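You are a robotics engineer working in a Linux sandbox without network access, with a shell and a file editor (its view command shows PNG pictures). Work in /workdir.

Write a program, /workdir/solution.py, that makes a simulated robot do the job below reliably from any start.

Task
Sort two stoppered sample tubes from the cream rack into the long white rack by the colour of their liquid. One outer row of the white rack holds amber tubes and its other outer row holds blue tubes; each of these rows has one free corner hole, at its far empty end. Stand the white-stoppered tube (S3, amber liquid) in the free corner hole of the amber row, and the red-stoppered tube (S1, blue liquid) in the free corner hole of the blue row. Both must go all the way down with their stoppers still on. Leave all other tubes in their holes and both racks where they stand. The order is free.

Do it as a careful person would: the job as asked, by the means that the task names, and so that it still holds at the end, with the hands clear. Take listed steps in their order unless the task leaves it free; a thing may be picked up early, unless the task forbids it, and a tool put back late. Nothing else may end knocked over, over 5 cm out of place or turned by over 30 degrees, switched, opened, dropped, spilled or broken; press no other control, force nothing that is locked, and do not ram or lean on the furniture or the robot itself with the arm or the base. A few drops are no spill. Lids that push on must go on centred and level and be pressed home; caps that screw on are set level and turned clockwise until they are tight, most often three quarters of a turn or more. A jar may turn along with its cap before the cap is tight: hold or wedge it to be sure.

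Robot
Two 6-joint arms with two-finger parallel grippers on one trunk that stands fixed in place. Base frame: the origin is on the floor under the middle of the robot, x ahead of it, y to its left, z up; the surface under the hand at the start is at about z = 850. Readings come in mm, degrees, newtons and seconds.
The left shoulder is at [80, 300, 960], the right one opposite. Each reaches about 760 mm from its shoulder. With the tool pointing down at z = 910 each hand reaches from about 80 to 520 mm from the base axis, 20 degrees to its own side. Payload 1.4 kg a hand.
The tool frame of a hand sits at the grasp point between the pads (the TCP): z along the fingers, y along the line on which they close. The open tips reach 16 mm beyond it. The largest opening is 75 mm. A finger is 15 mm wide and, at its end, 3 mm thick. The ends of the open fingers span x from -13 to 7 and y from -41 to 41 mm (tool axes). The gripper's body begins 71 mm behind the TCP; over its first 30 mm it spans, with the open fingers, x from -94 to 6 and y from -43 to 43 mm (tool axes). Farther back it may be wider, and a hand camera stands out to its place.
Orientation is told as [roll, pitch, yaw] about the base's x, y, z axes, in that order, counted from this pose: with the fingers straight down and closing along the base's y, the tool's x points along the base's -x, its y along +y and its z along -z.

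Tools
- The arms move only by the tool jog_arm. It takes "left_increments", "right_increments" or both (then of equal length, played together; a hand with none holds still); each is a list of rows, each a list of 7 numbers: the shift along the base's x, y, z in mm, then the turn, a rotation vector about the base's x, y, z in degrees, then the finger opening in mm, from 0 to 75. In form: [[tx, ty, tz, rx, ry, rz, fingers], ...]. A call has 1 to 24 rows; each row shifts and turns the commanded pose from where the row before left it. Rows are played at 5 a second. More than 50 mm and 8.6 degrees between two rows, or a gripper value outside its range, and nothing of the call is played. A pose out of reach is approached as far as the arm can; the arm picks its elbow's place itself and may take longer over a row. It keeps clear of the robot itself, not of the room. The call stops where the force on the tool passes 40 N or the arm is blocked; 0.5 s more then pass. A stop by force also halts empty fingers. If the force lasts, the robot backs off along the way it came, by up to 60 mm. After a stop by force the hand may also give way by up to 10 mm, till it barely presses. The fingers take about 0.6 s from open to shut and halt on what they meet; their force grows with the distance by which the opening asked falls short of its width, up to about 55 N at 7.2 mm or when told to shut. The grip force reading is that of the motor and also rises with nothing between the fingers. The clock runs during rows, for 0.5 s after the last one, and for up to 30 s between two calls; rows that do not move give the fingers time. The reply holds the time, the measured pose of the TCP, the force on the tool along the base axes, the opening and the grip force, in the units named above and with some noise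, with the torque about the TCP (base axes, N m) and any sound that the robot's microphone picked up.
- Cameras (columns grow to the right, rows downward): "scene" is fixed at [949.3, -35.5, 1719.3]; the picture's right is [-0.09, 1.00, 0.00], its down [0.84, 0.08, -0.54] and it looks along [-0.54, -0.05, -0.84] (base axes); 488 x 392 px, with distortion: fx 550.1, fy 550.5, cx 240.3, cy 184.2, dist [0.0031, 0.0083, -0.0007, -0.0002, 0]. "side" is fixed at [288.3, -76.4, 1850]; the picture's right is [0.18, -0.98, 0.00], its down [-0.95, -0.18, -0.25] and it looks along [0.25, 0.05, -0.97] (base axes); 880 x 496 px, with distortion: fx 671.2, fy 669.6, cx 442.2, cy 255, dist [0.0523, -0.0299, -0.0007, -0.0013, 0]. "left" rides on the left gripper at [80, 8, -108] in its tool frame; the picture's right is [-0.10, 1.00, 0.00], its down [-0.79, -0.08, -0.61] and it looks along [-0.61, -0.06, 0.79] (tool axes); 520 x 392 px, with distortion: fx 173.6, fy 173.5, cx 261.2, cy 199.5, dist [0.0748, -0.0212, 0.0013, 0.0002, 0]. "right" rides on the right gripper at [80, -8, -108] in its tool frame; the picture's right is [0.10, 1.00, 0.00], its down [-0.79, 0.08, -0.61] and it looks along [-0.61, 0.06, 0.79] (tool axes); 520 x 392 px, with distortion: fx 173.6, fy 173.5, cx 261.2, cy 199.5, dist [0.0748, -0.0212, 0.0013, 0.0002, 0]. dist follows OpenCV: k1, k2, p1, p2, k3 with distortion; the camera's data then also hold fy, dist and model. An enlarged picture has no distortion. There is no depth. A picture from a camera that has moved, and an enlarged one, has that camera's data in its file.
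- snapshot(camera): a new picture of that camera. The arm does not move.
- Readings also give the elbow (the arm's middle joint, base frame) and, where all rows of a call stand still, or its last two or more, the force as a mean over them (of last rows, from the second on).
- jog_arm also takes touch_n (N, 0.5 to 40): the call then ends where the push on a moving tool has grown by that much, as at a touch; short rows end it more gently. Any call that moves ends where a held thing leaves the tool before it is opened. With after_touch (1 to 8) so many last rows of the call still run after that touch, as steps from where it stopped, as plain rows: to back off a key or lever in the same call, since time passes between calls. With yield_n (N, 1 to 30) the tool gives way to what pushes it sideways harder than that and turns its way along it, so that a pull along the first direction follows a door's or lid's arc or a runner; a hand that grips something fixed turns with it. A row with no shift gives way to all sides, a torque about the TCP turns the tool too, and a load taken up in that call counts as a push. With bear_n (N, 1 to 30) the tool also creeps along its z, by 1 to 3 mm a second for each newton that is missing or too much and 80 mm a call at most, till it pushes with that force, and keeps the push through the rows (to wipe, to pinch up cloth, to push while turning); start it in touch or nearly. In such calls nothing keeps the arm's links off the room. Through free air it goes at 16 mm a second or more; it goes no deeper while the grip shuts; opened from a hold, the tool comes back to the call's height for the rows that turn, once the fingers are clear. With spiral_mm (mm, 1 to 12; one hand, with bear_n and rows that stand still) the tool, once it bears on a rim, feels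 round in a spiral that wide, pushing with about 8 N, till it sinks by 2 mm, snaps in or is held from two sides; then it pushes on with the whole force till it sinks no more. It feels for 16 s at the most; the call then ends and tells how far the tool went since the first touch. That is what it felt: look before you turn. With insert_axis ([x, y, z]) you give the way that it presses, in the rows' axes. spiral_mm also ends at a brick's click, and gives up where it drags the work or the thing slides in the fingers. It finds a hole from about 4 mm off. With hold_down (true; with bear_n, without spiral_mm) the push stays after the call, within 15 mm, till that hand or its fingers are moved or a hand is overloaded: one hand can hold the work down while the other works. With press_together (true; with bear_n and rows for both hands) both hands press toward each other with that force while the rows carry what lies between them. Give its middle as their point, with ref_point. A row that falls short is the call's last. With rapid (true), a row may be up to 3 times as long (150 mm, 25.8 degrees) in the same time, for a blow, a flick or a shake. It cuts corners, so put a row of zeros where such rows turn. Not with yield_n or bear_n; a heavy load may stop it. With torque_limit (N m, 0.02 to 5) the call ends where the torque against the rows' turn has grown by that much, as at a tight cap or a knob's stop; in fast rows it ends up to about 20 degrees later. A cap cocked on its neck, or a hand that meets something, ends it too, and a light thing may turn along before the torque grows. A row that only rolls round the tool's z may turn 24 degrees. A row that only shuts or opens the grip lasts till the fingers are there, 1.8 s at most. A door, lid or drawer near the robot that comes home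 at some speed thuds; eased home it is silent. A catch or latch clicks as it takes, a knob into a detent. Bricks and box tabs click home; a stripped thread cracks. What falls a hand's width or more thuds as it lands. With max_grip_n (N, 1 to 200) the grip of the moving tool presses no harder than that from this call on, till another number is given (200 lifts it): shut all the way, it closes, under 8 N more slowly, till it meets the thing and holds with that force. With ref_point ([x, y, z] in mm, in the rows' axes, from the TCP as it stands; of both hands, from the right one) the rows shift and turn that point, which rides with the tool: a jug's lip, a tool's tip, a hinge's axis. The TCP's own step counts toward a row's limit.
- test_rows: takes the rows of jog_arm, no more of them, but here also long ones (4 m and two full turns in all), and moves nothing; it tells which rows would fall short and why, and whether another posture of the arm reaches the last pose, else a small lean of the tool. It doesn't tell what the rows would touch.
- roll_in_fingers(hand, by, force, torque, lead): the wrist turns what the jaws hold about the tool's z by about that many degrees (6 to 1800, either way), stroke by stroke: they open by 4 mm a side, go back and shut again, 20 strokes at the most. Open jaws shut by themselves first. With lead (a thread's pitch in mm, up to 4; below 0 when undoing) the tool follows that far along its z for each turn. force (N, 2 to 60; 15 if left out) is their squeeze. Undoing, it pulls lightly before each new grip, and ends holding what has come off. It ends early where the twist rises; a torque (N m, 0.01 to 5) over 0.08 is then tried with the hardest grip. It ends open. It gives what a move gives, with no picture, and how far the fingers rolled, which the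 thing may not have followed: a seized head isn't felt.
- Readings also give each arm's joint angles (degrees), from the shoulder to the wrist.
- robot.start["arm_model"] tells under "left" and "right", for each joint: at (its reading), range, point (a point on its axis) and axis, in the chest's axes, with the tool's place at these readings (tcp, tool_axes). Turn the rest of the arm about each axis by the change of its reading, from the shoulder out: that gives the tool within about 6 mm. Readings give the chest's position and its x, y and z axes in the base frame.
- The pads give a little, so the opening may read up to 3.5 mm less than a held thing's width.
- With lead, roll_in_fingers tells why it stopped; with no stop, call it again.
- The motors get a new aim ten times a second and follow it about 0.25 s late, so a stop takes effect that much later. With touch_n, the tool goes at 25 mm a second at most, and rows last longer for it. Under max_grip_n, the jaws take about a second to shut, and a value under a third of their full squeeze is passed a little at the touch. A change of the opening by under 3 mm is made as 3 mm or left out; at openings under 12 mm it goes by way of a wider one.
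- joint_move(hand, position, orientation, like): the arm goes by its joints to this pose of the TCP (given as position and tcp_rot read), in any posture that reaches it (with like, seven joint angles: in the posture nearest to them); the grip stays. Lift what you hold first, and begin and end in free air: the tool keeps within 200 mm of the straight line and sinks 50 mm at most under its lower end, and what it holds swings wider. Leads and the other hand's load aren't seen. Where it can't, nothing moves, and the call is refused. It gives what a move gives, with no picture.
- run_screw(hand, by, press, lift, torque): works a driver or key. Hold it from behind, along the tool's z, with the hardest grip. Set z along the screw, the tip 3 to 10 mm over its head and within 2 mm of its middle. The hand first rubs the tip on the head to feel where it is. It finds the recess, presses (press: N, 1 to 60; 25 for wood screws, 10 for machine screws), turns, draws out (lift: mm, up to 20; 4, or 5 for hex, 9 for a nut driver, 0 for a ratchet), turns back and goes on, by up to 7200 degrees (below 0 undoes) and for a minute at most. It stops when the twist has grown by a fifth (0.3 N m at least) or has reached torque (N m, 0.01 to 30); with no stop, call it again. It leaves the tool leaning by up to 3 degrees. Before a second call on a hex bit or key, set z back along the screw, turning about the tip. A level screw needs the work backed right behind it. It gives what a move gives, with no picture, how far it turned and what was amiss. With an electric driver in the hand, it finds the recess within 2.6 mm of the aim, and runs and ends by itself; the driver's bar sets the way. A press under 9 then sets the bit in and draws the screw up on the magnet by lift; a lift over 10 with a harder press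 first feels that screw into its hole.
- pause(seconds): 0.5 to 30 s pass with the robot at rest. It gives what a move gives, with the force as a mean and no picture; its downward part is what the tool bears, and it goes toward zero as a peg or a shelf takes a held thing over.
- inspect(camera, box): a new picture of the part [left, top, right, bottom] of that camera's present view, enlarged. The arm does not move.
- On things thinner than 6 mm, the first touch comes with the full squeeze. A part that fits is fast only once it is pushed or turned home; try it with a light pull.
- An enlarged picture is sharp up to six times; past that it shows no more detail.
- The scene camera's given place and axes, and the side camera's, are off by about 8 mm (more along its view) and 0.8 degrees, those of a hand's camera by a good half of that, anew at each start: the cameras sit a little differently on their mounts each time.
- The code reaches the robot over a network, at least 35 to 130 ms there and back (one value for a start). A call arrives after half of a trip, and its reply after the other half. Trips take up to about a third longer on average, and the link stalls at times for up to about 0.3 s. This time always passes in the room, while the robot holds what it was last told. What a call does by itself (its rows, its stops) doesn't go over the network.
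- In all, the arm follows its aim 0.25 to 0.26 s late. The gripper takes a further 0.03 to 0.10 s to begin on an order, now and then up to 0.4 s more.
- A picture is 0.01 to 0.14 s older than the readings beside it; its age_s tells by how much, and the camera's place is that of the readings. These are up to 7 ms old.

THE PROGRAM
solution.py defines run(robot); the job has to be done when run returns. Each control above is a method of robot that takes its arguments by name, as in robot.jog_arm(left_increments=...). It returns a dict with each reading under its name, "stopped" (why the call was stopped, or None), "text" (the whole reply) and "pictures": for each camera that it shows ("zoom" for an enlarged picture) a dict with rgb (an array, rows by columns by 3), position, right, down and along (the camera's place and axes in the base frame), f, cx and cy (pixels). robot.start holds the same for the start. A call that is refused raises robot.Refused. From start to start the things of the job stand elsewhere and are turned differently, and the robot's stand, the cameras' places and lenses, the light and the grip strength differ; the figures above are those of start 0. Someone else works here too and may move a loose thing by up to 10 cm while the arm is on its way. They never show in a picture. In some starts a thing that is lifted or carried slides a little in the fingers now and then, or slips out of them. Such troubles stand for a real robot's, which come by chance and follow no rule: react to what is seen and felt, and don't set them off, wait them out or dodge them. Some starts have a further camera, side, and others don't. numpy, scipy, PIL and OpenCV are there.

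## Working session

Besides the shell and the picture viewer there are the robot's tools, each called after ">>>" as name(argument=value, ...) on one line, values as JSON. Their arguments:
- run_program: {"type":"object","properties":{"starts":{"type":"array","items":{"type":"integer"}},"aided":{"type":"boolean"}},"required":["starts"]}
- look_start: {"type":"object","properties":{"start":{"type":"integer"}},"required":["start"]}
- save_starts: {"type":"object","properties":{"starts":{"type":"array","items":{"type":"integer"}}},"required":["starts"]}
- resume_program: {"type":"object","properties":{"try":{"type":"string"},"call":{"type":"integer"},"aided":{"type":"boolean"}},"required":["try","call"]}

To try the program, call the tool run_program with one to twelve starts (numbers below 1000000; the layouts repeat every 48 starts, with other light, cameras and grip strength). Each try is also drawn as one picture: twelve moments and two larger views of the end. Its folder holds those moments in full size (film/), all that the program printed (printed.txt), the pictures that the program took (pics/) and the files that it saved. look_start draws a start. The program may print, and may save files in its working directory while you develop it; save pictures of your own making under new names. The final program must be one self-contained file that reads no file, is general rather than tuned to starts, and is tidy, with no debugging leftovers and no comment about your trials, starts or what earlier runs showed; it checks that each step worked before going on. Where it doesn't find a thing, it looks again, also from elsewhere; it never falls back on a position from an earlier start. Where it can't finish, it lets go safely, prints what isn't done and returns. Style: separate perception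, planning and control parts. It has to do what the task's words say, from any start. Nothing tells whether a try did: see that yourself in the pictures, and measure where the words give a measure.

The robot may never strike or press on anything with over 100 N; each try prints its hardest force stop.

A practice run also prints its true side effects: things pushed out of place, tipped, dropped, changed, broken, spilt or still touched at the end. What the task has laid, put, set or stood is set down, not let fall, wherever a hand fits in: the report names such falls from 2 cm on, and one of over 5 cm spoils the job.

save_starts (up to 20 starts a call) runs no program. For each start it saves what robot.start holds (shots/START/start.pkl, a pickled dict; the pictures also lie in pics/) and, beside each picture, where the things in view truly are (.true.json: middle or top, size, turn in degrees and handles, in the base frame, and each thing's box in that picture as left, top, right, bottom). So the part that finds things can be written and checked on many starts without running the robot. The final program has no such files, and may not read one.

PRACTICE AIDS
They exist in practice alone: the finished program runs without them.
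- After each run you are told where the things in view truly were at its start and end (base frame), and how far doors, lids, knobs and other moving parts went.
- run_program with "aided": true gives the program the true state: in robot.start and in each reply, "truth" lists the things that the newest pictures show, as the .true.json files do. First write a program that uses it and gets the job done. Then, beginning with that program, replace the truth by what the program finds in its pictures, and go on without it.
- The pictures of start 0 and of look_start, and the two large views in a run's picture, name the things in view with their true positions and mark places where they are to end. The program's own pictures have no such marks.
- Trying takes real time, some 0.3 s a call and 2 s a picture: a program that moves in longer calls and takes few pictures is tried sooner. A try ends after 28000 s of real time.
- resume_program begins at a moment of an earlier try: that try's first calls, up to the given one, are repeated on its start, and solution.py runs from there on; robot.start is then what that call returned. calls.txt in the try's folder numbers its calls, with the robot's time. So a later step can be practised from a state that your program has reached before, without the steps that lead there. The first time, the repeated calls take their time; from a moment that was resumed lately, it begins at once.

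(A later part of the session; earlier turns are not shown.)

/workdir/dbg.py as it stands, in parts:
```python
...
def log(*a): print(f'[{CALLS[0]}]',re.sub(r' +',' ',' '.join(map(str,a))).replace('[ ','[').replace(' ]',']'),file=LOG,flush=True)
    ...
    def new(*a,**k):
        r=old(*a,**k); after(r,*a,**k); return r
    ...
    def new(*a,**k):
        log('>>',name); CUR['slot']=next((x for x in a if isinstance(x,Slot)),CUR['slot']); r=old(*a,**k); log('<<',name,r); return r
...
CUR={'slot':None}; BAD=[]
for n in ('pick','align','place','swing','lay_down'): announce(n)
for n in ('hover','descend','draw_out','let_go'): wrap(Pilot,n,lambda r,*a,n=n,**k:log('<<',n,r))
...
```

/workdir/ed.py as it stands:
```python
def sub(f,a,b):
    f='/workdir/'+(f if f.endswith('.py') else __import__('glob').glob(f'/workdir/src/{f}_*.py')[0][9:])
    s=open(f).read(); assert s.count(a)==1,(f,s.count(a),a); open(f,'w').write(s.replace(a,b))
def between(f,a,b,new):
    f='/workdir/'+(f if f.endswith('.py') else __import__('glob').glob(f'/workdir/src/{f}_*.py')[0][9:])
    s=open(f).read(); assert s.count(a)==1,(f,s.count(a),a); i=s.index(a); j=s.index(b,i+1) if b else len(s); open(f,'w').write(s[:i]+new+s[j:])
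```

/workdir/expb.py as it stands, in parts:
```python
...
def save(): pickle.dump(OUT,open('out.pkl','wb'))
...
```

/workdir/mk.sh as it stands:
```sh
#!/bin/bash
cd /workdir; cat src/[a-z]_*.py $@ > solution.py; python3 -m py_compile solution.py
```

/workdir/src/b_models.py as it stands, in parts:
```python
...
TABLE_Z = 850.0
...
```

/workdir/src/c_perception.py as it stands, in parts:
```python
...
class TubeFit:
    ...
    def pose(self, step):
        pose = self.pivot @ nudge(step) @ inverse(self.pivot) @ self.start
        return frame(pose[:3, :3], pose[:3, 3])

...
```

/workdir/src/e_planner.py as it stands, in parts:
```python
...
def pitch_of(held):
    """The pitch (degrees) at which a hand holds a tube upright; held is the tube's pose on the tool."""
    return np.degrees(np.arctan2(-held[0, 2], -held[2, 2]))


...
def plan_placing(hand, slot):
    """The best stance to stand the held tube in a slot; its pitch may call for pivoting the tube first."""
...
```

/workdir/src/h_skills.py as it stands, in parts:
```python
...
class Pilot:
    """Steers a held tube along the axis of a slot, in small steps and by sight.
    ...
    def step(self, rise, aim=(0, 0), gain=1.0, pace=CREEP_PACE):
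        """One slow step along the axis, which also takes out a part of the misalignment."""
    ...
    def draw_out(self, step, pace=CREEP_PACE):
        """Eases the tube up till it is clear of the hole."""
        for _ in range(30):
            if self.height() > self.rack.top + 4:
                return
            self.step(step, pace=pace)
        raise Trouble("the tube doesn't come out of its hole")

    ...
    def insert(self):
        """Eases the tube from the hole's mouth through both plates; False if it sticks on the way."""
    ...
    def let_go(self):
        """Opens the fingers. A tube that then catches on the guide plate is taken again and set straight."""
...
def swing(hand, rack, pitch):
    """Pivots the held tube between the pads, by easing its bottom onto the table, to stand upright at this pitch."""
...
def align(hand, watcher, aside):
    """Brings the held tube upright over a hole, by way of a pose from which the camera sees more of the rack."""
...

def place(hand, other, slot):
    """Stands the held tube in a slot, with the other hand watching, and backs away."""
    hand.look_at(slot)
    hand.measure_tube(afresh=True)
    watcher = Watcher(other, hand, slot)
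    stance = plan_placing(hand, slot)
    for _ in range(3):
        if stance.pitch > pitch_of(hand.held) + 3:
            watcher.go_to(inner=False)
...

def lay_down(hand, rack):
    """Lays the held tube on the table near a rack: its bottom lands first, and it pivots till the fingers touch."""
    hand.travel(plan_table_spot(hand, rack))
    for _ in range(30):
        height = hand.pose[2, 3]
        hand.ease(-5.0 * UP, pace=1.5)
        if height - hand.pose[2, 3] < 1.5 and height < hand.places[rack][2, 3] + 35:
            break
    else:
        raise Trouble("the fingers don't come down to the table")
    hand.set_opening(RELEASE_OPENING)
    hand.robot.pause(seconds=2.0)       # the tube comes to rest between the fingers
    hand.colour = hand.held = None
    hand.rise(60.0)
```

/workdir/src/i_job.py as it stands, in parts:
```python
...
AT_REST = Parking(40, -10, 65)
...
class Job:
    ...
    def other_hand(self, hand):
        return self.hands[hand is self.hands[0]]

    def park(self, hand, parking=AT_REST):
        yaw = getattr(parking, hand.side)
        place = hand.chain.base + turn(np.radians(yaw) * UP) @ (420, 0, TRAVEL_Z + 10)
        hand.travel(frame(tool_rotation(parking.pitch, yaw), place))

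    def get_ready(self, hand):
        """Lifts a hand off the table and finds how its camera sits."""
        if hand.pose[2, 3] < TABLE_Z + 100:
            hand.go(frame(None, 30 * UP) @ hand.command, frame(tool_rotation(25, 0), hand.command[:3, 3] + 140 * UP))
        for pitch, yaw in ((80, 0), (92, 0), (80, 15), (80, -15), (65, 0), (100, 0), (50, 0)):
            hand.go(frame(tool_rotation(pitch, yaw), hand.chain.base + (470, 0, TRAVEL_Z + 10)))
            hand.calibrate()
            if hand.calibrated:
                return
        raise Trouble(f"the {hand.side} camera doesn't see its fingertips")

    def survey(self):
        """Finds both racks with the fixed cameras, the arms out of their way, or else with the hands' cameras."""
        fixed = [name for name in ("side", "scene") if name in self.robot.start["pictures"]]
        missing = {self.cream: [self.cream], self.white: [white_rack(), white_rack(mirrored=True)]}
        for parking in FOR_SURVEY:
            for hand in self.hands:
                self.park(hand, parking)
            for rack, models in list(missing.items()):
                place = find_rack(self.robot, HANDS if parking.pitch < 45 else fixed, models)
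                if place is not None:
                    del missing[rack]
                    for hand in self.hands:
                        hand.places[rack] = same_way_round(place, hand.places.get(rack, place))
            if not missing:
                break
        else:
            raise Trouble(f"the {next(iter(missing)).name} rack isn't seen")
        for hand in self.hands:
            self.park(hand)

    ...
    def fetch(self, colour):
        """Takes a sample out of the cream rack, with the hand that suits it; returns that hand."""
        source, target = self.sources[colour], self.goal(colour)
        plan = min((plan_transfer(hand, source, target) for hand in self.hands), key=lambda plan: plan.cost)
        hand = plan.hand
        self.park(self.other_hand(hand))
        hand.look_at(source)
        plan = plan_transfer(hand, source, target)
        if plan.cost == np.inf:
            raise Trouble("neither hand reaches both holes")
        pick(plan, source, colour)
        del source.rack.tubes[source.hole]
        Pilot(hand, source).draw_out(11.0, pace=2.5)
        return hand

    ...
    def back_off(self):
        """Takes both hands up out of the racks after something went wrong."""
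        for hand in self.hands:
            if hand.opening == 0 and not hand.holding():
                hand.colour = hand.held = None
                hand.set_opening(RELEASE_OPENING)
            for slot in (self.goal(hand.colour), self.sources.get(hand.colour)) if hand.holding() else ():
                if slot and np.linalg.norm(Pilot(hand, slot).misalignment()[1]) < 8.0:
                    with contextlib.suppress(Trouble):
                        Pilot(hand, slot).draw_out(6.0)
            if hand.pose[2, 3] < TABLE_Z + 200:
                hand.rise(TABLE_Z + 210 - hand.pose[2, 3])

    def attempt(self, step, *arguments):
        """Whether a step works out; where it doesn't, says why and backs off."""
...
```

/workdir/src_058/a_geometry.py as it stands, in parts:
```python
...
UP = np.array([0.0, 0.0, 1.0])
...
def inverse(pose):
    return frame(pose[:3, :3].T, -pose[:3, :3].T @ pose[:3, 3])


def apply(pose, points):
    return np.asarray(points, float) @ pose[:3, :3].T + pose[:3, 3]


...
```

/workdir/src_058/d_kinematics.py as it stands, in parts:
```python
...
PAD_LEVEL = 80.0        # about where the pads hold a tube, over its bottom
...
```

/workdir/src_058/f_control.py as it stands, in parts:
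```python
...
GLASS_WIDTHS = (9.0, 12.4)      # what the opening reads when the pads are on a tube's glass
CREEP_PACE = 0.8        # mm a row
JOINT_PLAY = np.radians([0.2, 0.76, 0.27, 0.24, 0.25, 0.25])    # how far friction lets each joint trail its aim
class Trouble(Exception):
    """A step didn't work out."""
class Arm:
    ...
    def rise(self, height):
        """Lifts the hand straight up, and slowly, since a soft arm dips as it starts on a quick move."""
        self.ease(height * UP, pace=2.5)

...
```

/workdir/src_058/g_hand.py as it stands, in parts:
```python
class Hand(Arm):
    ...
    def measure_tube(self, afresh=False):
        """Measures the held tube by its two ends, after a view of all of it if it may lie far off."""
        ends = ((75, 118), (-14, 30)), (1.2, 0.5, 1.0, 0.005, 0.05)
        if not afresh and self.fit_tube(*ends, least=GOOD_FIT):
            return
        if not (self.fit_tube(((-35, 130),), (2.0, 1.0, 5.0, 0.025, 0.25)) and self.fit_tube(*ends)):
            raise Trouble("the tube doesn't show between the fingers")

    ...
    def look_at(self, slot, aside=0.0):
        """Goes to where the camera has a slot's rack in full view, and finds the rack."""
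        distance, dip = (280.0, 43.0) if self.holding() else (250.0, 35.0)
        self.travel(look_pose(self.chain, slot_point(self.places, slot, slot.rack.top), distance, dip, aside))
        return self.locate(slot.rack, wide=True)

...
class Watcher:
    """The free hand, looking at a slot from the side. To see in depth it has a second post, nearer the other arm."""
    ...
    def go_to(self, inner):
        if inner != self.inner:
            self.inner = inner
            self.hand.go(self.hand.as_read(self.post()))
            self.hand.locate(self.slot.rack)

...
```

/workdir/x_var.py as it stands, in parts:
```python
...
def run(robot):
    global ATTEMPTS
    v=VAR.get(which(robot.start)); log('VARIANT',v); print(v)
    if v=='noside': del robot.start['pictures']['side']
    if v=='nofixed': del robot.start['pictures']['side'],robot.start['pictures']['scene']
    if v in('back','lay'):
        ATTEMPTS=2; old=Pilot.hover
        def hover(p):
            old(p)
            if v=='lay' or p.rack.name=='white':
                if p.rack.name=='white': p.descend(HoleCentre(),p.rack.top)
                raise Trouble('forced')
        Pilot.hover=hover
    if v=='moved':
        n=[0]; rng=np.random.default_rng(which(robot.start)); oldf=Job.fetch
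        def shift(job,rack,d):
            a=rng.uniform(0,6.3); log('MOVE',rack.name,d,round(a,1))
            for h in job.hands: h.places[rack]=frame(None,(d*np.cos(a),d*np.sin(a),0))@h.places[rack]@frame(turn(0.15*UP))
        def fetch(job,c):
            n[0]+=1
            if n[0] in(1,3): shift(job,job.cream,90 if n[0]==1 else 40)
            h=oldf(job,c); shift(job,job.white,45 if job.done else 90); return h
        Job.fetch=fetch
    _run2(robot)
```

```bash
cd /workdir && grep -v "^\[[0-9]*\]  tube" runs/060_start31/log.txt | cut -c1-190 | tail -42; echo; tail -8 runs/060_start9/log.txt | cut -c1-200; grep -n "placing\|held\|GRIP" runs/060_start9/log.txt | tail -5
```

```text
[54] << pick None
[56] C 11.0 g dz 12.0 z -43.9 off [-0.9 -0.7] g [-0.9 -0.7] tip [-0.9 -0.7] aim [0 0] in [-11.2 0.6 86.2] sp 233 sq 7.2 None [74]
[58] C 11.0 g dz 10.2 z -33.8 off [-0.5 -0.6] g [-0.3 -0.5] tip [-0.5 -0.6] aim [0 0] in [-11.2 0.6 86.2] sp 228 sq 7.0 None [79]
[60] C 11.0 g dz 10.7 z -23.3 off [-0.3 -0.9] g [-0.1 -0.8] tip [-0.3 -0.9] aim [0 0] in [-11.2 0.6 86.2] sp 223 sq 22.1 None [80]
[62] C 11.0 g dz 11.1 z -11.6 off [0.9 -1.] g [1. -0.9] tip [0.9 -1.] aim [0 0] in [-11.2 0.6 86.2] sp 218 sq 21.5 None [80]
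[64] C 11.0 g dz 11.1 z -0.5 off [-0.1 -0.4] g [0. -0.4] tip [-0.1 -0.4] aim [0 0] in [-11.2 0.6 86.2] sp 213 sq 21.5 None [79]
[66] C 11.0 g dz 11.3 z 11.1 off [-0.2 0.1] g [-0.1 0.1] tip [-0.2 0.1] aim [0 0] in [-11.2 0.6 86.2] sp 208 sq 21.5 None [80]
[66] << draw_out None
[66] >> place
[69] l white [0.44, 0.84] tip [-259.7 83.1 70.4] lean [32.5 -10.6] lead [-1.8 -1.4 4.9] w 10.9 spare 31 place [751.8 7. 853.4] tilt [2.6 1.1 0.]
[72] held 75.2 [-16. -0.4 97.2] z 1103 10.9 21.3
[75] r white [0.61, 0.8] grip pt [-225.6 -198.9 218.9] pitch 59.9 lead [0.1 1.5 -6.1] w 75.0 spare 27 place [749.6 3.2 859.7] tilt [0.8 4.2 0.]
[75] placing left 10 p75 a8 now 75 spare 45 rel 11
[75] >> align
[77] l white [0.91] tip [-87.2 24.4 57.6] lean [14. -3.3] lead [2.3 -2.6 -3.9] w 10.6 spare 19 
[79] held 76.3 [-16.1 -0.3 98.1] z 1114 10.6 21.6
[81] l white [0.88] tip [-1.2 -1.3 46.3] lean [0.4 -0.2] lead [2.5 1. -10.] w 10.6 spare 30 
[83] l white [0.9] tip [2.7 -0. 36.6] lean [-0.5 0.2] lead [-2.2 -1.2 7.6] w 10.6 spare 36 
[85] l white [0.92] tip [0.2 0.4 23.6] lean [-0.1 -0.2] lead [-2.4 -2. 7.8] w 10.6 spare 42 
[85] << align None
[85] placing left 12 p76 a8 now 76 spare 49 rel 4
[92] M -6.0 g dz -5.6 z 18.1 off [0.7 1.8] g [0.5 1.8] tip [0.7 1.8] aim [0 0] in [-15.7 -0.4 98.1] sp 46 sq 21.1 low 0 [79. 80.] [62 67]
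[96] M -6.0 g dz -5.1 z 13.2 off [0.2 -0.9] g [0. -0.9] tip [0.3 -0.9] aim [0 0] in [-15.5 -0.3 98.1] sp 48 sq 21.5 low 0 [70. 83.] [63 65]
[100] M -5.8 g dz -6.2 z 7.5 off [0. 0.8] g [-0.1 0.6] tip [0. 0.9] aim [0 0] in [-15.4 -0.3 98.1] sp 51 sq 20.8 low 0 [75. 82.] [88 66]
[104] M -3.5 g dz -3.7 z 4.2 off [-0. -0.2] g [-0.3 -0.1] tip [-0. -0.3] aim [0 0] in [-15.2 -0.4 98.2] sp 52 sq 22.0 low 0 [77. 86.] [89 67]
[108] M -2.2 g dz -2.8 z 1.2 off [-0.6 -0.3] g [-1. -0.2] tip [-0.6 -0.3] aim [0 0] in [-15.2 -0.3 98.3] sp 53 sq 21.5 low 0 [72. 85.] [87 64]
[108] << hover None
[112] M -3.1 g dz -2.1 z -0.6 off [-0. -0.8] g [-0.6 -0.6] tip [0. -0.8] aim [0. 0.] in [-15. -0.3 98.3] sp 54 sq 21.2 low 0 [71. 82.] [86 64]
[116] M -2.3 g dz -2.4 z -3.0 off [-0.1 0.6] g [-0.4 0.6] tip [-0.1 0.6] aim [0. 0.] in [-15. -0.3 98.4] sp 54 sq 20.7 low 0 [72. 80.] [87 65]
[120] M -2.2 g dz -0.8 z -4.0 off [-0.4 -0.6] g [-0.5 -0.5] tip [-0.4 -0.6] aim [0. 0.] in [-15.1 -0.3 98.3] sp 53 sq 20.7 low 0 [77. 84.] [88 66]
[124] M -2.2 g dz -2.7 z -6.6 off [0.2 0.7] g [0.1 0.7] tip [0.2 0.7] aim [0. 0.] in [-15.1 -0.4 98.4] sp 54 sq 21.2 low 0 [77. 83.] [86 65]
[128] M -2.2 g dz -0.7 z -7.5 off [0.6 0.4] g [0.3 0.1] tip [0.5 0.4] aim [0. 0.] in [-15.1 -0.4 98.3] sp 54 sq 21.2 low 0 [77. 82.] [87 66]
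[128] << descend True
[128] TROUBLE forced None
[130] M 6.0 g dz 4.6 z -3.9 off [0.3 -0.1] g [0.1 -0.1] tip [0.3 -0.1] aim [0 0] in [-15.1 -0.4 98.3] sp 53 sq 21.0 [77. 82.] [88]
[132] M 6.0 g dz 6.8 z 2.9 off [0.5 -0.1] g [0.3 -0.1] tip [0.5 -0.1] aim [0 0] in [-15.1 -0.4 98.3] sp 50 sq 21.6 [77. 82.] [89]
[134] M 6.0 g dz 4.7 z 7.5 off [0.2 -0.2] g [0.1 -0.2] tip [0.2 -0.1] aim [0 0] in [-15.1 -0.4 98.3] sp 48 sq 21.1 [77. 82.] [88]
[134] << draw_out None
[135] STOPPED stopped in row 8 (left hand): the held thing left the tool; the commanded pose is now the measured one
[135] TEXT heard: thud, thud
[135] TROUBLE the left arm was stopped: stopped in row 8 (left hand): the held thing left the tool; the commanded pose is now the measured one None
[138] real 317

[275] TEXT left hand out of reach, approached as far as the arm can: row 3 (row 3: the arm would meet the robot's body; short by 1.0 mm and 0.0 degrees)
[276] TEXT left hand out of reach, approached as far as the arm can: row 3 (row 3: the arm would meet the robot's body; short by 1.0 mm and 0.0 degrees)
[277] TEXT left hand out of reach, approached as far as the arm can: row 3 (row 3: the arm would meet the robot's body; short by 1.0 mm and 0.0 degrees)
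[278] TEXT left hand out of reach, approached as far as the arm can: row 3 (row 3: the arm would meet the robot's body; short by 1.0 mm and 0.0 degrees)
[279] TEXT left hand out of reach, approached as far as the arm can: row 3 (row 3: the arm would meet the robot's body; short by 1.0 mm and 0.0 degrees)
[280] TEXT left hand out of reach, approached as far as the arm can: row 3 (row 3: the arm would meet the robot's body; short by 1.0 mm and 0.0 degrees)
[280] TROUBLE the fingers don't come down to the table None
[284] real 635
100:[158] placing left 12 p70 a-24 now 70 spare 127 rel 12
134:[214] held 68.8 [-11.2 3.3 83.1] z 1060 11.4 7.9
136:[217] placing left 3 p69 a0 now 69 spare 284 rel 0
140:[221] held 69.4 [-10.2 2.8 83.3] z 1056 11.4 8.2
145:[227] placing left 4 p69 a0 now 69 spare 285 rel 0
```

View /workdir/runs/060_start31/film.png

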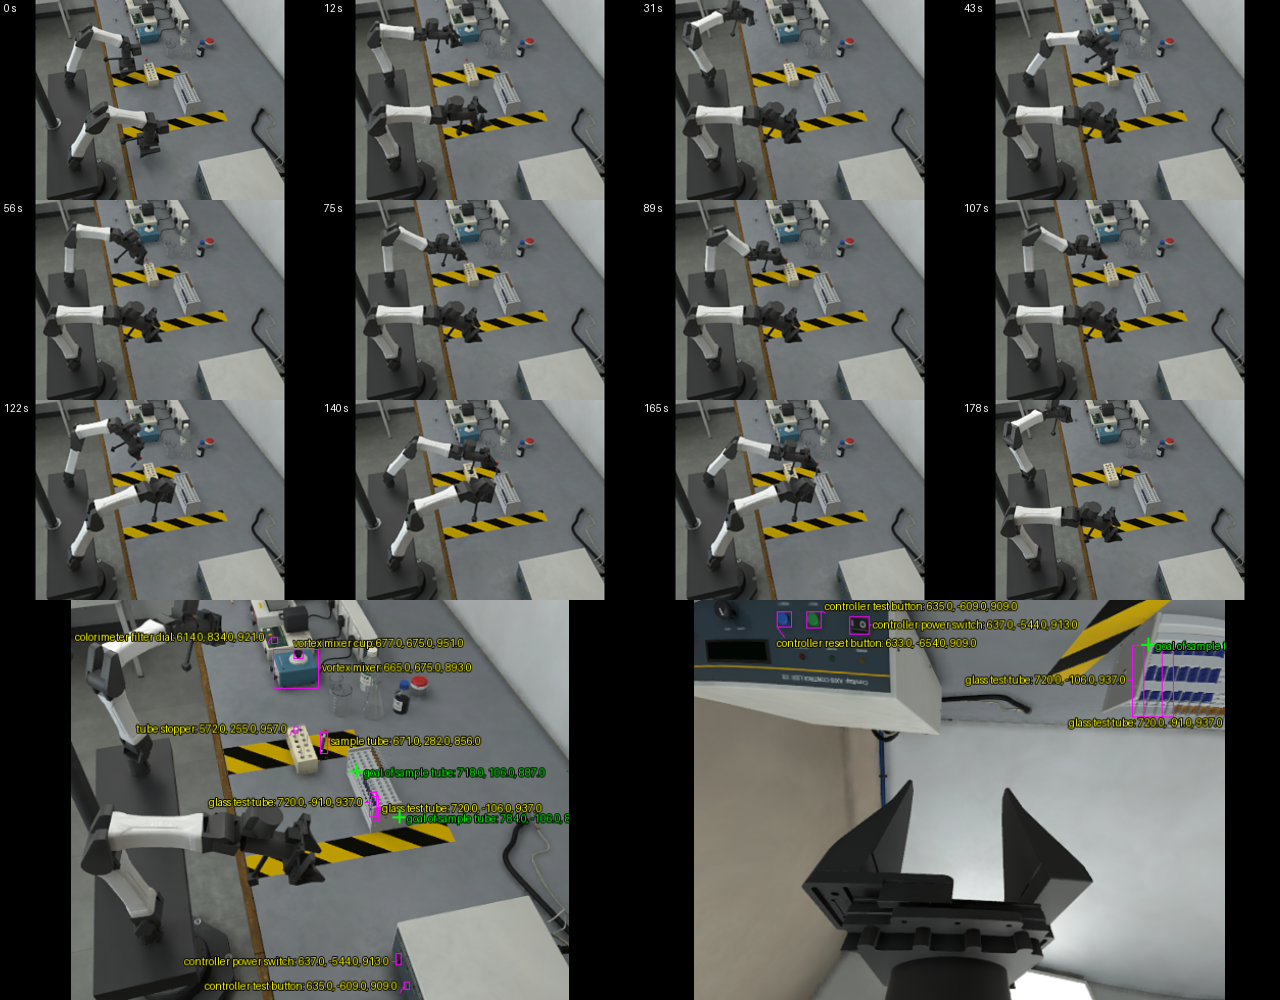

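```bash
cd /workdir && grep -v "^\[[0-9]*\]  tube" runs/060_start31/log.txt | cut -c1-190 | sed -n 12,32p; grep "^\[7[0-9]\]  tube" runs/060_start31/log.txt; ls runs/060_start31/pics/*.png | sed -n 38,62p | xargs -n1 basename | tr '\n' ' '; sed -n 53,72p runs/060_start31/calls.txt | cut -c1-150; sed -n 133,140p runs/060_start31/calls.txt | cut -c1-200
```

```text
[27] glass [0.74, -0.02, 0.38, 0.54, 0.24, 0.48, -0.03, 0.01, 0.72, 0.33, 0.66, 0.25]
[27] glass [0.45, 0.19, 0.17, 0.54, 0.02, 0.57, 0.0, 0.22, 0.7, 0.06, 0.69, 0.41]
[27] contents [[-13.0, -65.0], [-13.0, 13.0], [-13.0, 65.0], [13.0, -13.0], [13.0, 39.0]] {0: [-13.0, 65.0], 1: [-13.0, 13.0]}
[27] plan left 8 (70, 0) False
[27] plan right inf (64, 0) False
[31] l cream [0.82, 0.89] lead [-0.9 2.1 4.4] w 75.0 spare 120 place [586.8 243.9 854.3] tilt [1.8 1.8 0.]
[31] plan left 7 (72, 0) False
[31] >> pick
[33] l cream [0.87] grip pt [-1. 2.6 150.5] pitch 66.3 lead [0.7 -0.4 -6.9] w 44.0 spare 178 
[35] l cream [0.84] grip pt [0.2 0.1 125.4] pitch 71.5 lead [-0.1 -2.9 -7.3] w 44.0 spare 213 
[37] l cream [0.84] grip pt [0.1 0.2 106.3] pitch 72.0 lead [-0.4 -0.7 -7.2] w 29.1 spare 224 
[39] l cream [0.8] grip pt [0.3 0.2 89.7] pitch 71.9 lead [-0.7 -0.8 -7.2] w 29.1 spare 230 
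[41] l cream [0.84] grip pt [-0.4 0.1 80.5] pitch 71.9 lead [-0.8 -0.8 -6.7] w 29.1 spare 234 
[43] l cream [0.85] grip pt [-0.4 0.1 75.7] pitch 71.9 lead [-1.4 -0.6 -7.8] w 29.1 spare 236 
[44] GRIP 12.0 4.8
[46] l cream [0.85] grip pt [-0.3 1. 75.9] pitch 72.4 lead [-1.1 -0.4 -7.3] w 28.0 spare 237 
[47] GRIP 11.5 16.5
[49] l cream [0.85] grip pt [-0.3 0.8 75.7] pitch 72.3 lead [-1.3 -0.9 -7.4] w 26.6 spare 238 
[50] GRIP 11.5 17.9
[52] l cream [0.84] grip pt [-0.4 0.6 75.5] pitch 72.3 lead [-1.3 -0.7 -7.2] w 28.6 spare 238 
[53] GRIP 11.8 7.0
[70]  tube [74.] 0.73 moved tip [-0.1 -0.1 -11.8] top [4.1 1. -11.9]
[70]  tube [74.] 0.72 moved tip [-0.2 -0.1 0.1] top [0.7 0.3 0.1]
[72]  tube [66. 72.] 0.96 moved tip [0.2 0. 0.1] top [0.1 -0.3 0.1]
[79]  tube [63. 81.] 0.93 moved tip [-1.7 0.5 -1.2] top [0.2 0. -1.2]
[79]  tube [66. 81.] 0.93 moved tip [-0.1 0.1 -0.] top [-0.1 -0.1 -0.]
089_zoom.png 090_zoom.png 093_right.png 094_zoom.png 096_zoom.png 097_zoom.png 098_zoom.png 101_zoom.png 103_zoom.png 105_zoom.png 106_zoom.png 107_zoom.png 108_zoom.png 110_zoom.png 111_zoom.png 112_zoom.png 115_zoom.png 116_zoom.png 117_zoom.png 119_zoom.png 120_zoom.png 121_zoom.png 123_zoom.png 124_zoom.png 125_zoom.png 53 98.5 s jog_arm
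54 98.5 s inspect
55 100.5 s jog_arm
56 100.6 s inspect
57 102.6 s jog_arm
58 102.6 s inspect
59 104.6 s jog_arm
60 104.6 s inspect
61 106.6 s jog_arm
62 106.7 s inspect
63 108.7 s jog_arm
64 108.7 s inspect
65 110.7 s jog_arm
66 110.7 s inspect
67 114.7 s jog_arm
68 114.8 s snapshot
69 117.0 s inspect
70 117.2 s inspect
71 117.4 s inspect
72 117.5 s inspect
133 164.8 s jog_arm
134 164.9 s inspect
135 167.6 s jog_arm
136 168.8 s jog_arm
137 173.9 s jog_arm
138 178.3 s jog_arm
```

```bash
cd /workdir && python3 - <<'E'
from PIL import Image,ImageDraw
import glob,os
fs=[f for f in sorted(glob.glob('runs/060_start31/pics/*.png')) if 68<=int(os.path.basename(f)[:3])<=90]
print([os.path.basename(f) for f in fs])
fs=fs[-12:]
W=Image.new('RGB',(4*390,3*294))
for i,f in enumerate(fs):
    im=Image.open(f).convert('RGB').resize((390,294)); ImageDraw.Draw(im).text((3,3),os.path.basename(f),fill=(255,255,0)); W.paste(im,(i%4*390,i//4*294))
W.save('/tmp/v.png')
E
cat t32.py
```

```text
['069_zoom.png', '072_zoom.png', '074_zoom.png', '076_zoom.png', '079_zoom.png', '081_zoom.png', '083_zoom.png', '086_left.png', '087_zoom.png', '088_zoom.png', '089_zoom.png', '090_zoom.png']
import re,glob,sys,numpy as np
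for b in sys.argv[1:]:
  for f in sorted(glob.glob(f'runs/{b}_*/log.txt')):
    last=None
    for l in open(f):
        if '<< pick' in l or 'swing' in l: last=None; sw='>> swing' in l
        m=re.match(r'\[(\d+)\] (?:[MC] .* in |held \S+ )\[(.*?)\]',l)
        if m:
            v=np.array([float(x) for x in m[2].split()])
            if last is not None and abs(v[2]-last[2])>2.0: print(f[5:18],m[1],l.split()[1],last,v)
            last=v
```

View /tmp/v.png

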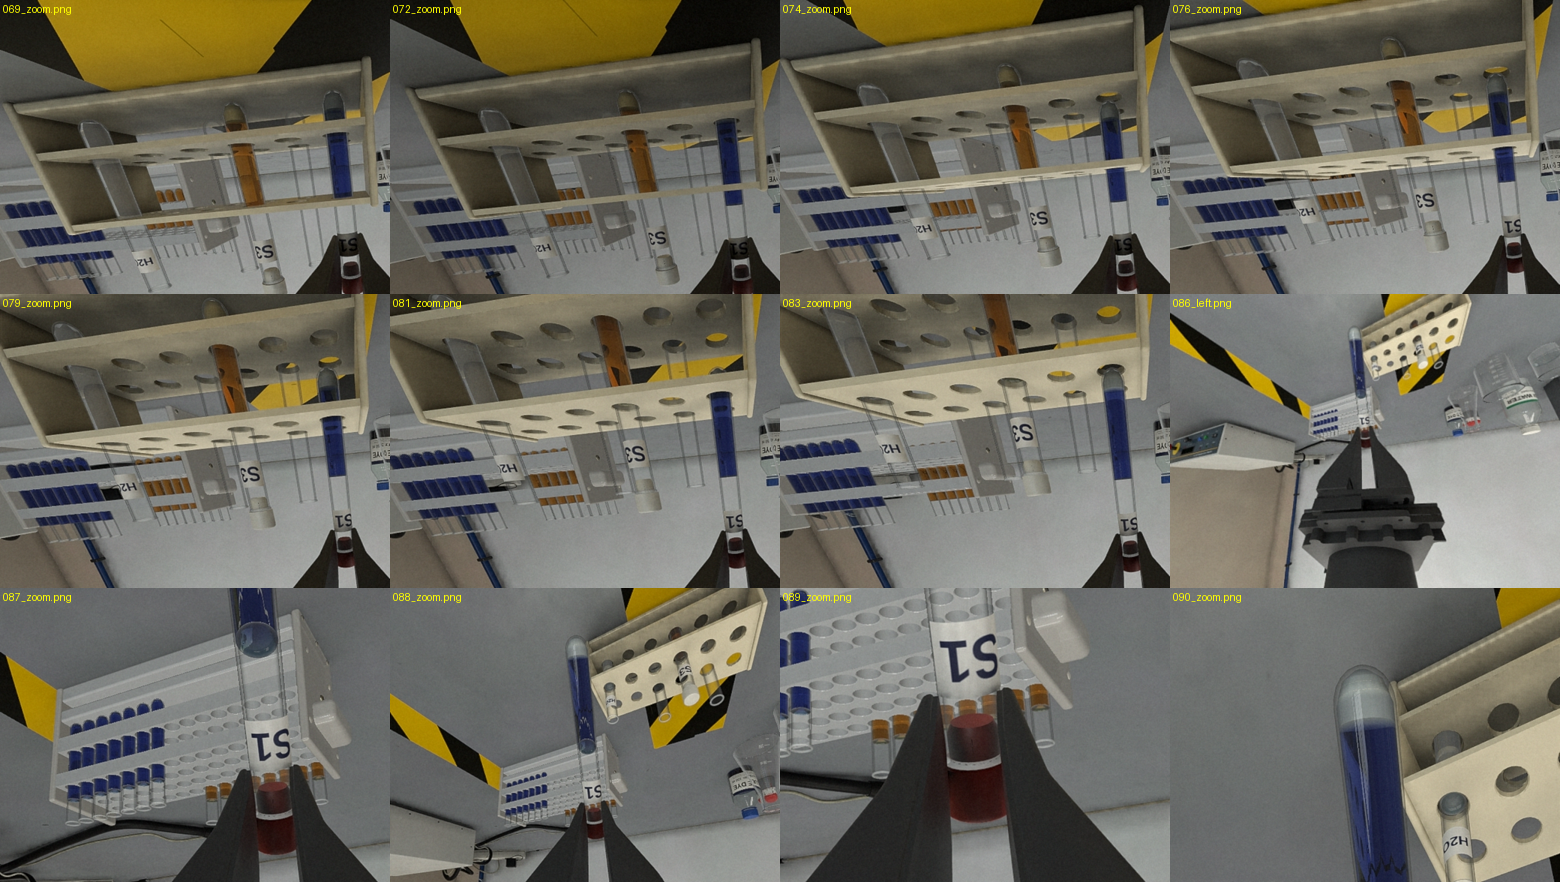

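```bash
cd /workdir && python3 t32.py 045 046 047 048 049 050 051 052 053 054 055 056 057 058 060 | cut -c1-100; grep -l "left the tool" runs/*/log.txt; python3 - <<'E'
import glob,re
for f in sorted(glob.glob('/workdir/runs/0[456]*/log.txt')):
    last=None
    for l in open(f):
        if 'GRIP' in l: last=float(l.split()[-1])
        m=re.search(r' sq ([\d.]+)',l) or re.search(r'\] held .* ([\d.]+)$',l)
        if m and last is not None:
            s=float(m[1])
            if s>last+6: print(f[14:28],l.split()[0],l.split()[1],last,s)
            last=s
E
```

```text
048_start17/l 140 M [-9.  -3.1 85.1] [-10.3  -3.9  87.9]
048_start6/lo 88 M [-11.   -0.9  84. ] [-13.   -1.1  86.1]
048_start7/lo 440 M [-9.1 -2.3 78.8] [-10.5  -2.9  82.9]
050_start36/l 319 M [-10.2   0.6  85.9] [-13.5   1.3  94. ]
051_start31/l 252 held [-8.9 -8.9 83.1] [-8.8 -9.2 86.7]
051_start5/lo 500 held [-15.1 -10.9  86.9] [-15.  -10.8  84.6]
053_start27/l 128 held [-14.4   1.6  82.1] [-15.4   2.   74.2]
053_start27/l 255 M [-15.2   1.6  71.2] [-15.3   1.8  74. ]
053_start27/l 398 held [-12.2 -12.1  81.8] [-12.2 -13.1  78.4]
053_start31/l 218 held [ -7.7 -10.2  83.6] [ -9.4 -10.6  86.7]
053_start37/l 115 held [-10.3   0.6  82.1] [-10.5   0.6  85.3]
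053_start5/lo 66 held [-11.3  -4.3  84.2] [-13.1  -5.5  87.3]
053_start5/lo 156 M [-15.3  -6.6  84.6] [-14.8  -6.3  88. ]
053_start5/lo 432 held [-8.9 -5.9 89.8] [-6.1 -3.6 91.9]
053_start5/lo 488 held [-6.9 -4.5 91.2] [-3.2 -1.8 86.7]
054_start15/l 60 held [-10.5   3.3  84.5] [-10.3   3.   89.8]
054_start19/l 755 held [-10.3   1.3  87.7] [-12.3   1.7  91.7]
054_start20/l 68 held [-10.7   2.8  83.9] [-11.8   4.2  89.6]
054_start5/lo 64 held [-10.8  -4.6  85. ] [-12.3  -5.3  91.2]
055_start19/l 71 held [-10.3   1.3  82.9] [-10.4   1.1  89.5]
055_start20/l 60 held [-10.6   3.1  83.9] [-11.6   3.   88.6]
055_start24/l 206 held [-8.1 -7.5 82.7] [-10.   -8.8  87.1]
057_start1000 73 held [-9.7  1.3 84.7] [-9.4  0.7 89.1]
057_start2043 275 held [-8.7 -8.8 82.9] [-9.3 -8.3 88.8]
058_start31/l 194 held [-9.2 -0.2 84.3] [-10.6  -0.6  87.6]
058_start5/lo 66 held [-9.3 -3.2 84.1] [-11.8  -4.7  87.3]
058_start7/lo 248 held [-9.3 -2.8 84.3] [-9.5 -2.8 89.3]
060_start31/l 72 held [-11.2   0.6  86.2] [-16.   -0.4  97.2]
runs/020_start7/log.txt
runs/041_start6/log.txt
runs/044_start6/log.txt
runs/045_start6/log.txt
runs/051_start5/log.txt
runs/060_start31/log.txt
055_start27/lo [103] held 4.5 21.3
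058_start5/log [54] C 0.2 8.4
060_start31/lo [60] C 7.0 22.1
```

```bash
cd /workdir && for r in 020_start7 041_start6 044_start6 045_start6 051_start5; do echo == $r; grep -v "^\[[0-9]*\]  *t[ur][bi]" runs/$r/log.txt | grep -B7 -A1 -m1 "left the tool" | cut -c1-170; done
```

```text
== 020_start7
[25] l cream [0.83] grip pt [2.4 -0.2 104.7] pitch 70.0 lead [-0.2 -1.4 -4.4] w 29.9 spare 304 
[27] l cream [0.78] grip pt [-0.1 -0.3 88.4] pitch 69.9 lead [-0.2 -1.7 -4.3] w 29.9 spare 316 
[29] l cream [0.86] grip pt [-1.2 -0.2 77.6] pitch 69.6 lead [0.5 -0.5 -3.6] w 29.9 spare 321 
[31] l cream [0.84] grip pt [0.3 -0.2 74.8] pitch 69.8 lead [0.2 -0.9 -4.9] w 29.9 spare 323 
[33] l cream [0.85] grip pt [0.3 -0.2 73.2] pitch 69.8 lead [-0.1 -1.2 -4.7] w 29.9 spare 324 
[34] grip 11.6
[35] l cream [0.86] grip pt [0.3 -1. 73.1] pitch 69.8 lead [-0.3 -0.7 -4.6] w 11.6 spare 324 
[37] STOPPED stopped in row 3 (left hand): the held thing left the tool; the commanded pose is now the measured one
[37] TROUBLE the left arm was stopped: stopped in row 3 (left hand): the held thing left the tool; the commanded pose is now the measured one None
== 041_start6
[46] l [0.84] grip pt [-0.6 0.5 71.4] pitch 70.1 lead [-1.2 -0.6 -6.] w 12.0 spare 351
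[46] << pick None
[46] >> draw_out
[48] l [0.78] tip [0.5 0.1 -41.6] lean [-0.3 0.] lead [1.2 -0.3 5.9] w 12.0 spare 342
[48] C 11.0 g dz 14.2 z -41.6 off [0.4 0.1] g [0.1 0.1] aim [0 0] in [-11. -0.4 82.6] sp 343 None
[50] l [0.76] tip [0.2 0.1 -30.7] lean [-0.4 -0.1] lead [1. -0.1 6.2] w 12.0 spare 335
[50] C 11.0 g dz 10.4 z -30.7 off [0.2 0.1] g [-0.4 -0.] aim [0 0] in [-11. -0.4 82.6] sp 336 None
[51] STOPPED stopped in row 7 (left hand): the held thing left the tool; the commanded pose is now the measured one
[51] TEXT heard: pop
== 044_start6
[421.5, 328.2, 951.5] [0.9, 1.1, -2.1] 30.2 0.0 None []
[421.6, 328.0, 952.8] [-0.2, 0.5, 0.0] 12.0 4.1 None []
[421.3, 327.7, 963.1] [0.1, -0.1, -3.4] 12.0 4.4 None []
[420.9, 327.8, 976.3] [0.1, 0.5, 0.4] 0.0 5.6 stopped in row 5 (left hand): the held thing left the tool; the commanded pose is now the measured one ['heard: pop']
== 045_start6
69s z-0 w12.0 F4.9 | 71s z-0 w12.0 F5.1 | 72s z-0 w12.0 F5.1 | 73s z-0 w12.0 F4.8 | 75s z4 w12.0 F5.3 | 76s z11 w12.0 F4.2 | 78s z19 w11.7 F5.4 | 80s z27 w11.7 F5.7 | 81s
== 051_start5
[508] r white [0.92] tip [-194.8 -13.9 70.1] lean [30.6 2.3] lead [3.1 -2.5 -6.4] w 11.2 spare 18 
[511] TROUBLE the right camera doesn't see the white rack where it should be [0.31, 0.27, 0.23]
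[514] TROUBLE the right camera doesn't see the white rack where it should be [0.14, 0.02, 0.03]
[518] r white [0.13, 0.4, 0.44, 0.45, 0.45] tip [-18.4 -18.3 16.4] lean [1.5 -0.8] lead [1.1 3.8 -13.] w 11.2 spare 12 
[518] << align None
[518] placing right 134 p98 a0 now 94 spare 9 rel 38
[518] >> swing
[519] STOPPED stopped in row 11 (right hand): the held thing left the tool; the commanded pose is now the measured one
[519] TEXT heard: thud
```

```bash
cd /workdir && grep -n "lay_down" -A4 runs/060_start9/log.txt | head -6 | cut -c1-220; ls runs/060_start9/film; python3 - <<'E'
from PIL import Image
import glob
fs=sorted(glob.glob('/workdir/runs/060_start9/film/*.png'))[9:12]
ims=[Image.open(f).convert('RGB') for f in fs]
W=Image.new('RGB',(sum(i.width for i in ims),max(i.height for i in ims)));x=0
for i in ims: W.paste(i,(x,0)); x+=i.width
W.save('/tmp/v.png')
E
```

```text
159:[249] >> lay_down
160-[250] TEXT left hand out of reach, approached as far as the arm can: row 13 (row 13: the arm would meet the other arm; short by 4.0 mm and 1.0 degrees)
161-[263] TEXT left hand out of reach, approached as far as the arm can: row 3 (row 3: the arm would meet the robot's body; short by 1.0 mm and 0.0 degrees)
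162-[264] TEXT left hand out of reach, approached as far as the arm can: row 3 (row 3: the arm would meet the robot's body; short by 1.0 mm and 0.0 degrees)
163-[265] TEXT left hand out of reach, approached as far as the arm can: row 3 (row 3: the arm would meet the robot's body; short by 1.0 mm and 0.0 degrees)
00_0s.png
01_17s.png
02_44s.png
03_64s.png
04_82s.png
05_111s.png
06_131s.png
07_164s.png
08_197s.png
09_233s.png
10_288s.png
11_333s.png
```

View /tmp/v.png

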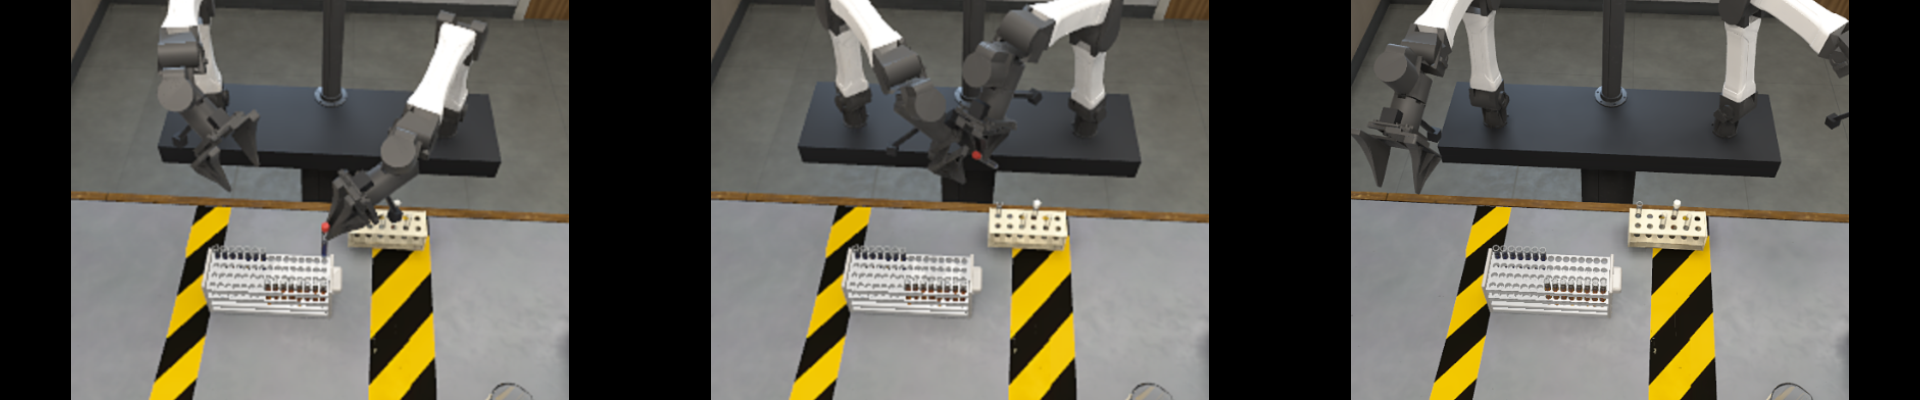

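```bash
cd /workdir && python3 - <<'E'
from ed import *
between('h','def place(hand','def lay_down','''def stand(hand, watcher):
    """Lowers the held tube into the hole under it, lets go and backs away."""
    pilot = Pilot(hand, watcher.slot, watcher)
    for _ in range(3):
        pilot.hover()
        if pilot.insert():
            break
        pilot.draw_out(6.0)
        pilot.step(12.0, pace=3.0)
    else:
        raise Trouble("the tube sticks in its hole")
    pilot.let_go()
    hand.rise(45.0)
    watcher.go_to(inner=False)


def lift_out(hand, other, slot):
    """Draws a tube out of its hole. If it slides out to the fingertips meanwhile, it is put back to be taken afresh."""
    taken = hand.held
    Pilot(hand, slot).draw_out(11.0, pace=2.5)
    hand.measure_tube(afresh=True)
    if apply(inverse(hand.held) @ taken, PAD_LEVEL * UP)[2] > PAD_LEVEL + MOST_SLIDE:
        stand(hand, Watcher(other, hand, slot))
        raise Trouble("the tube has slid in the fingers and is put back")
    Pilot(hand, slot).draw_out(11.0, pace=2.5)


def place(hand, other, slot):
    """Carries the held tube to a slot and stands it there, with the other hand watching."""
    hand.look_at(slot)
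    hand.measure_tube(afresh=True)
    watcher = Watcher(other, hand, slot)
    stance = plan_placing(hand, slot)
    for _ in range(3):
        if stance.pitch > pitch_of(hand.held) + 3:
            watcher.go_to(inner=False)
            swing(hand, slot.rack, stance.pitch)
            hand.look_at(slot)
        align(hand, watcher, stance.aside)
        better = plan_placing(hand, slot)       # only here does it show how far the arm truly reaches
        if better.pitch < pitch_of(hand.held) + 3:
            break
        stance = better
    else:
        raise Trouble(f"the {hand.side} hand doesn't reach the hole")
    stand(hand, watcher)


''')
sub('f','CREEP_PACE =','MOST_SLIDE = 8.0        # farther, and the stopper pushes the tube out to the fingertips\nCREEP_PACE =')
sub('i','        Pilot(hand, source).draw_out(11.0, pace=2.5)\n','        lift_out(hand, self.other_hand(hand), source)\n')
sub('i','''        for hand in self.hands:
            self.park(hand)

    def read_rows''','''        self.park_both()

    def read_rows''')
sub('i','''            for hand in self.hands:
                self.park(hand, parking)
''','''            self.park_both(parking)
''')
sub('i','''    def get_ready(''','''    def park_both(self, parking=AT_REST):
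        for hand in self.hands:
            self.park(hand, parking)

    def get_ready(''')
sub('i','''                hand.rise(TABLE_Z + 210 - hand.pose[2, 3])
''','''                hand.rise(TABLE_Z + 210 - hand.pose[2, 3])
        self.park_both()
''')
sub('i','"""Takes both hands up out of the racks after something went wrong."""','"""Takes both hands up and away from the racks after something went wrong."""')
sub('i','''        for hand in self.hands:
            self.attempt(self.park, hand)
''','''        self.attempt(self.park_both)
''')
sub('dbg.py',"('pick','align'","('pick','lift_out','align'")
between('x_var.py','VAR=','_run2',"VAR={9:'lay',31:'lay',2:'slide',20:'slide',5:'slide',16:'slide'}\n")
sub('x_var.py',"    if v in('back','lay'):","""    if v=='slide':
        n=[0]; oldl=lift_out
        def lo(*a):
            global MOST_SLIDE
            n[0]+=1; MOST_SLIDE=-9 if n[0] in (1,3) else 8; oldl(*a)
        globals()['lift_out']=lo
    if v in('back','lay'):""")
E
./mk.sh dbg.py x_var.py
```

```text
(no output)
```

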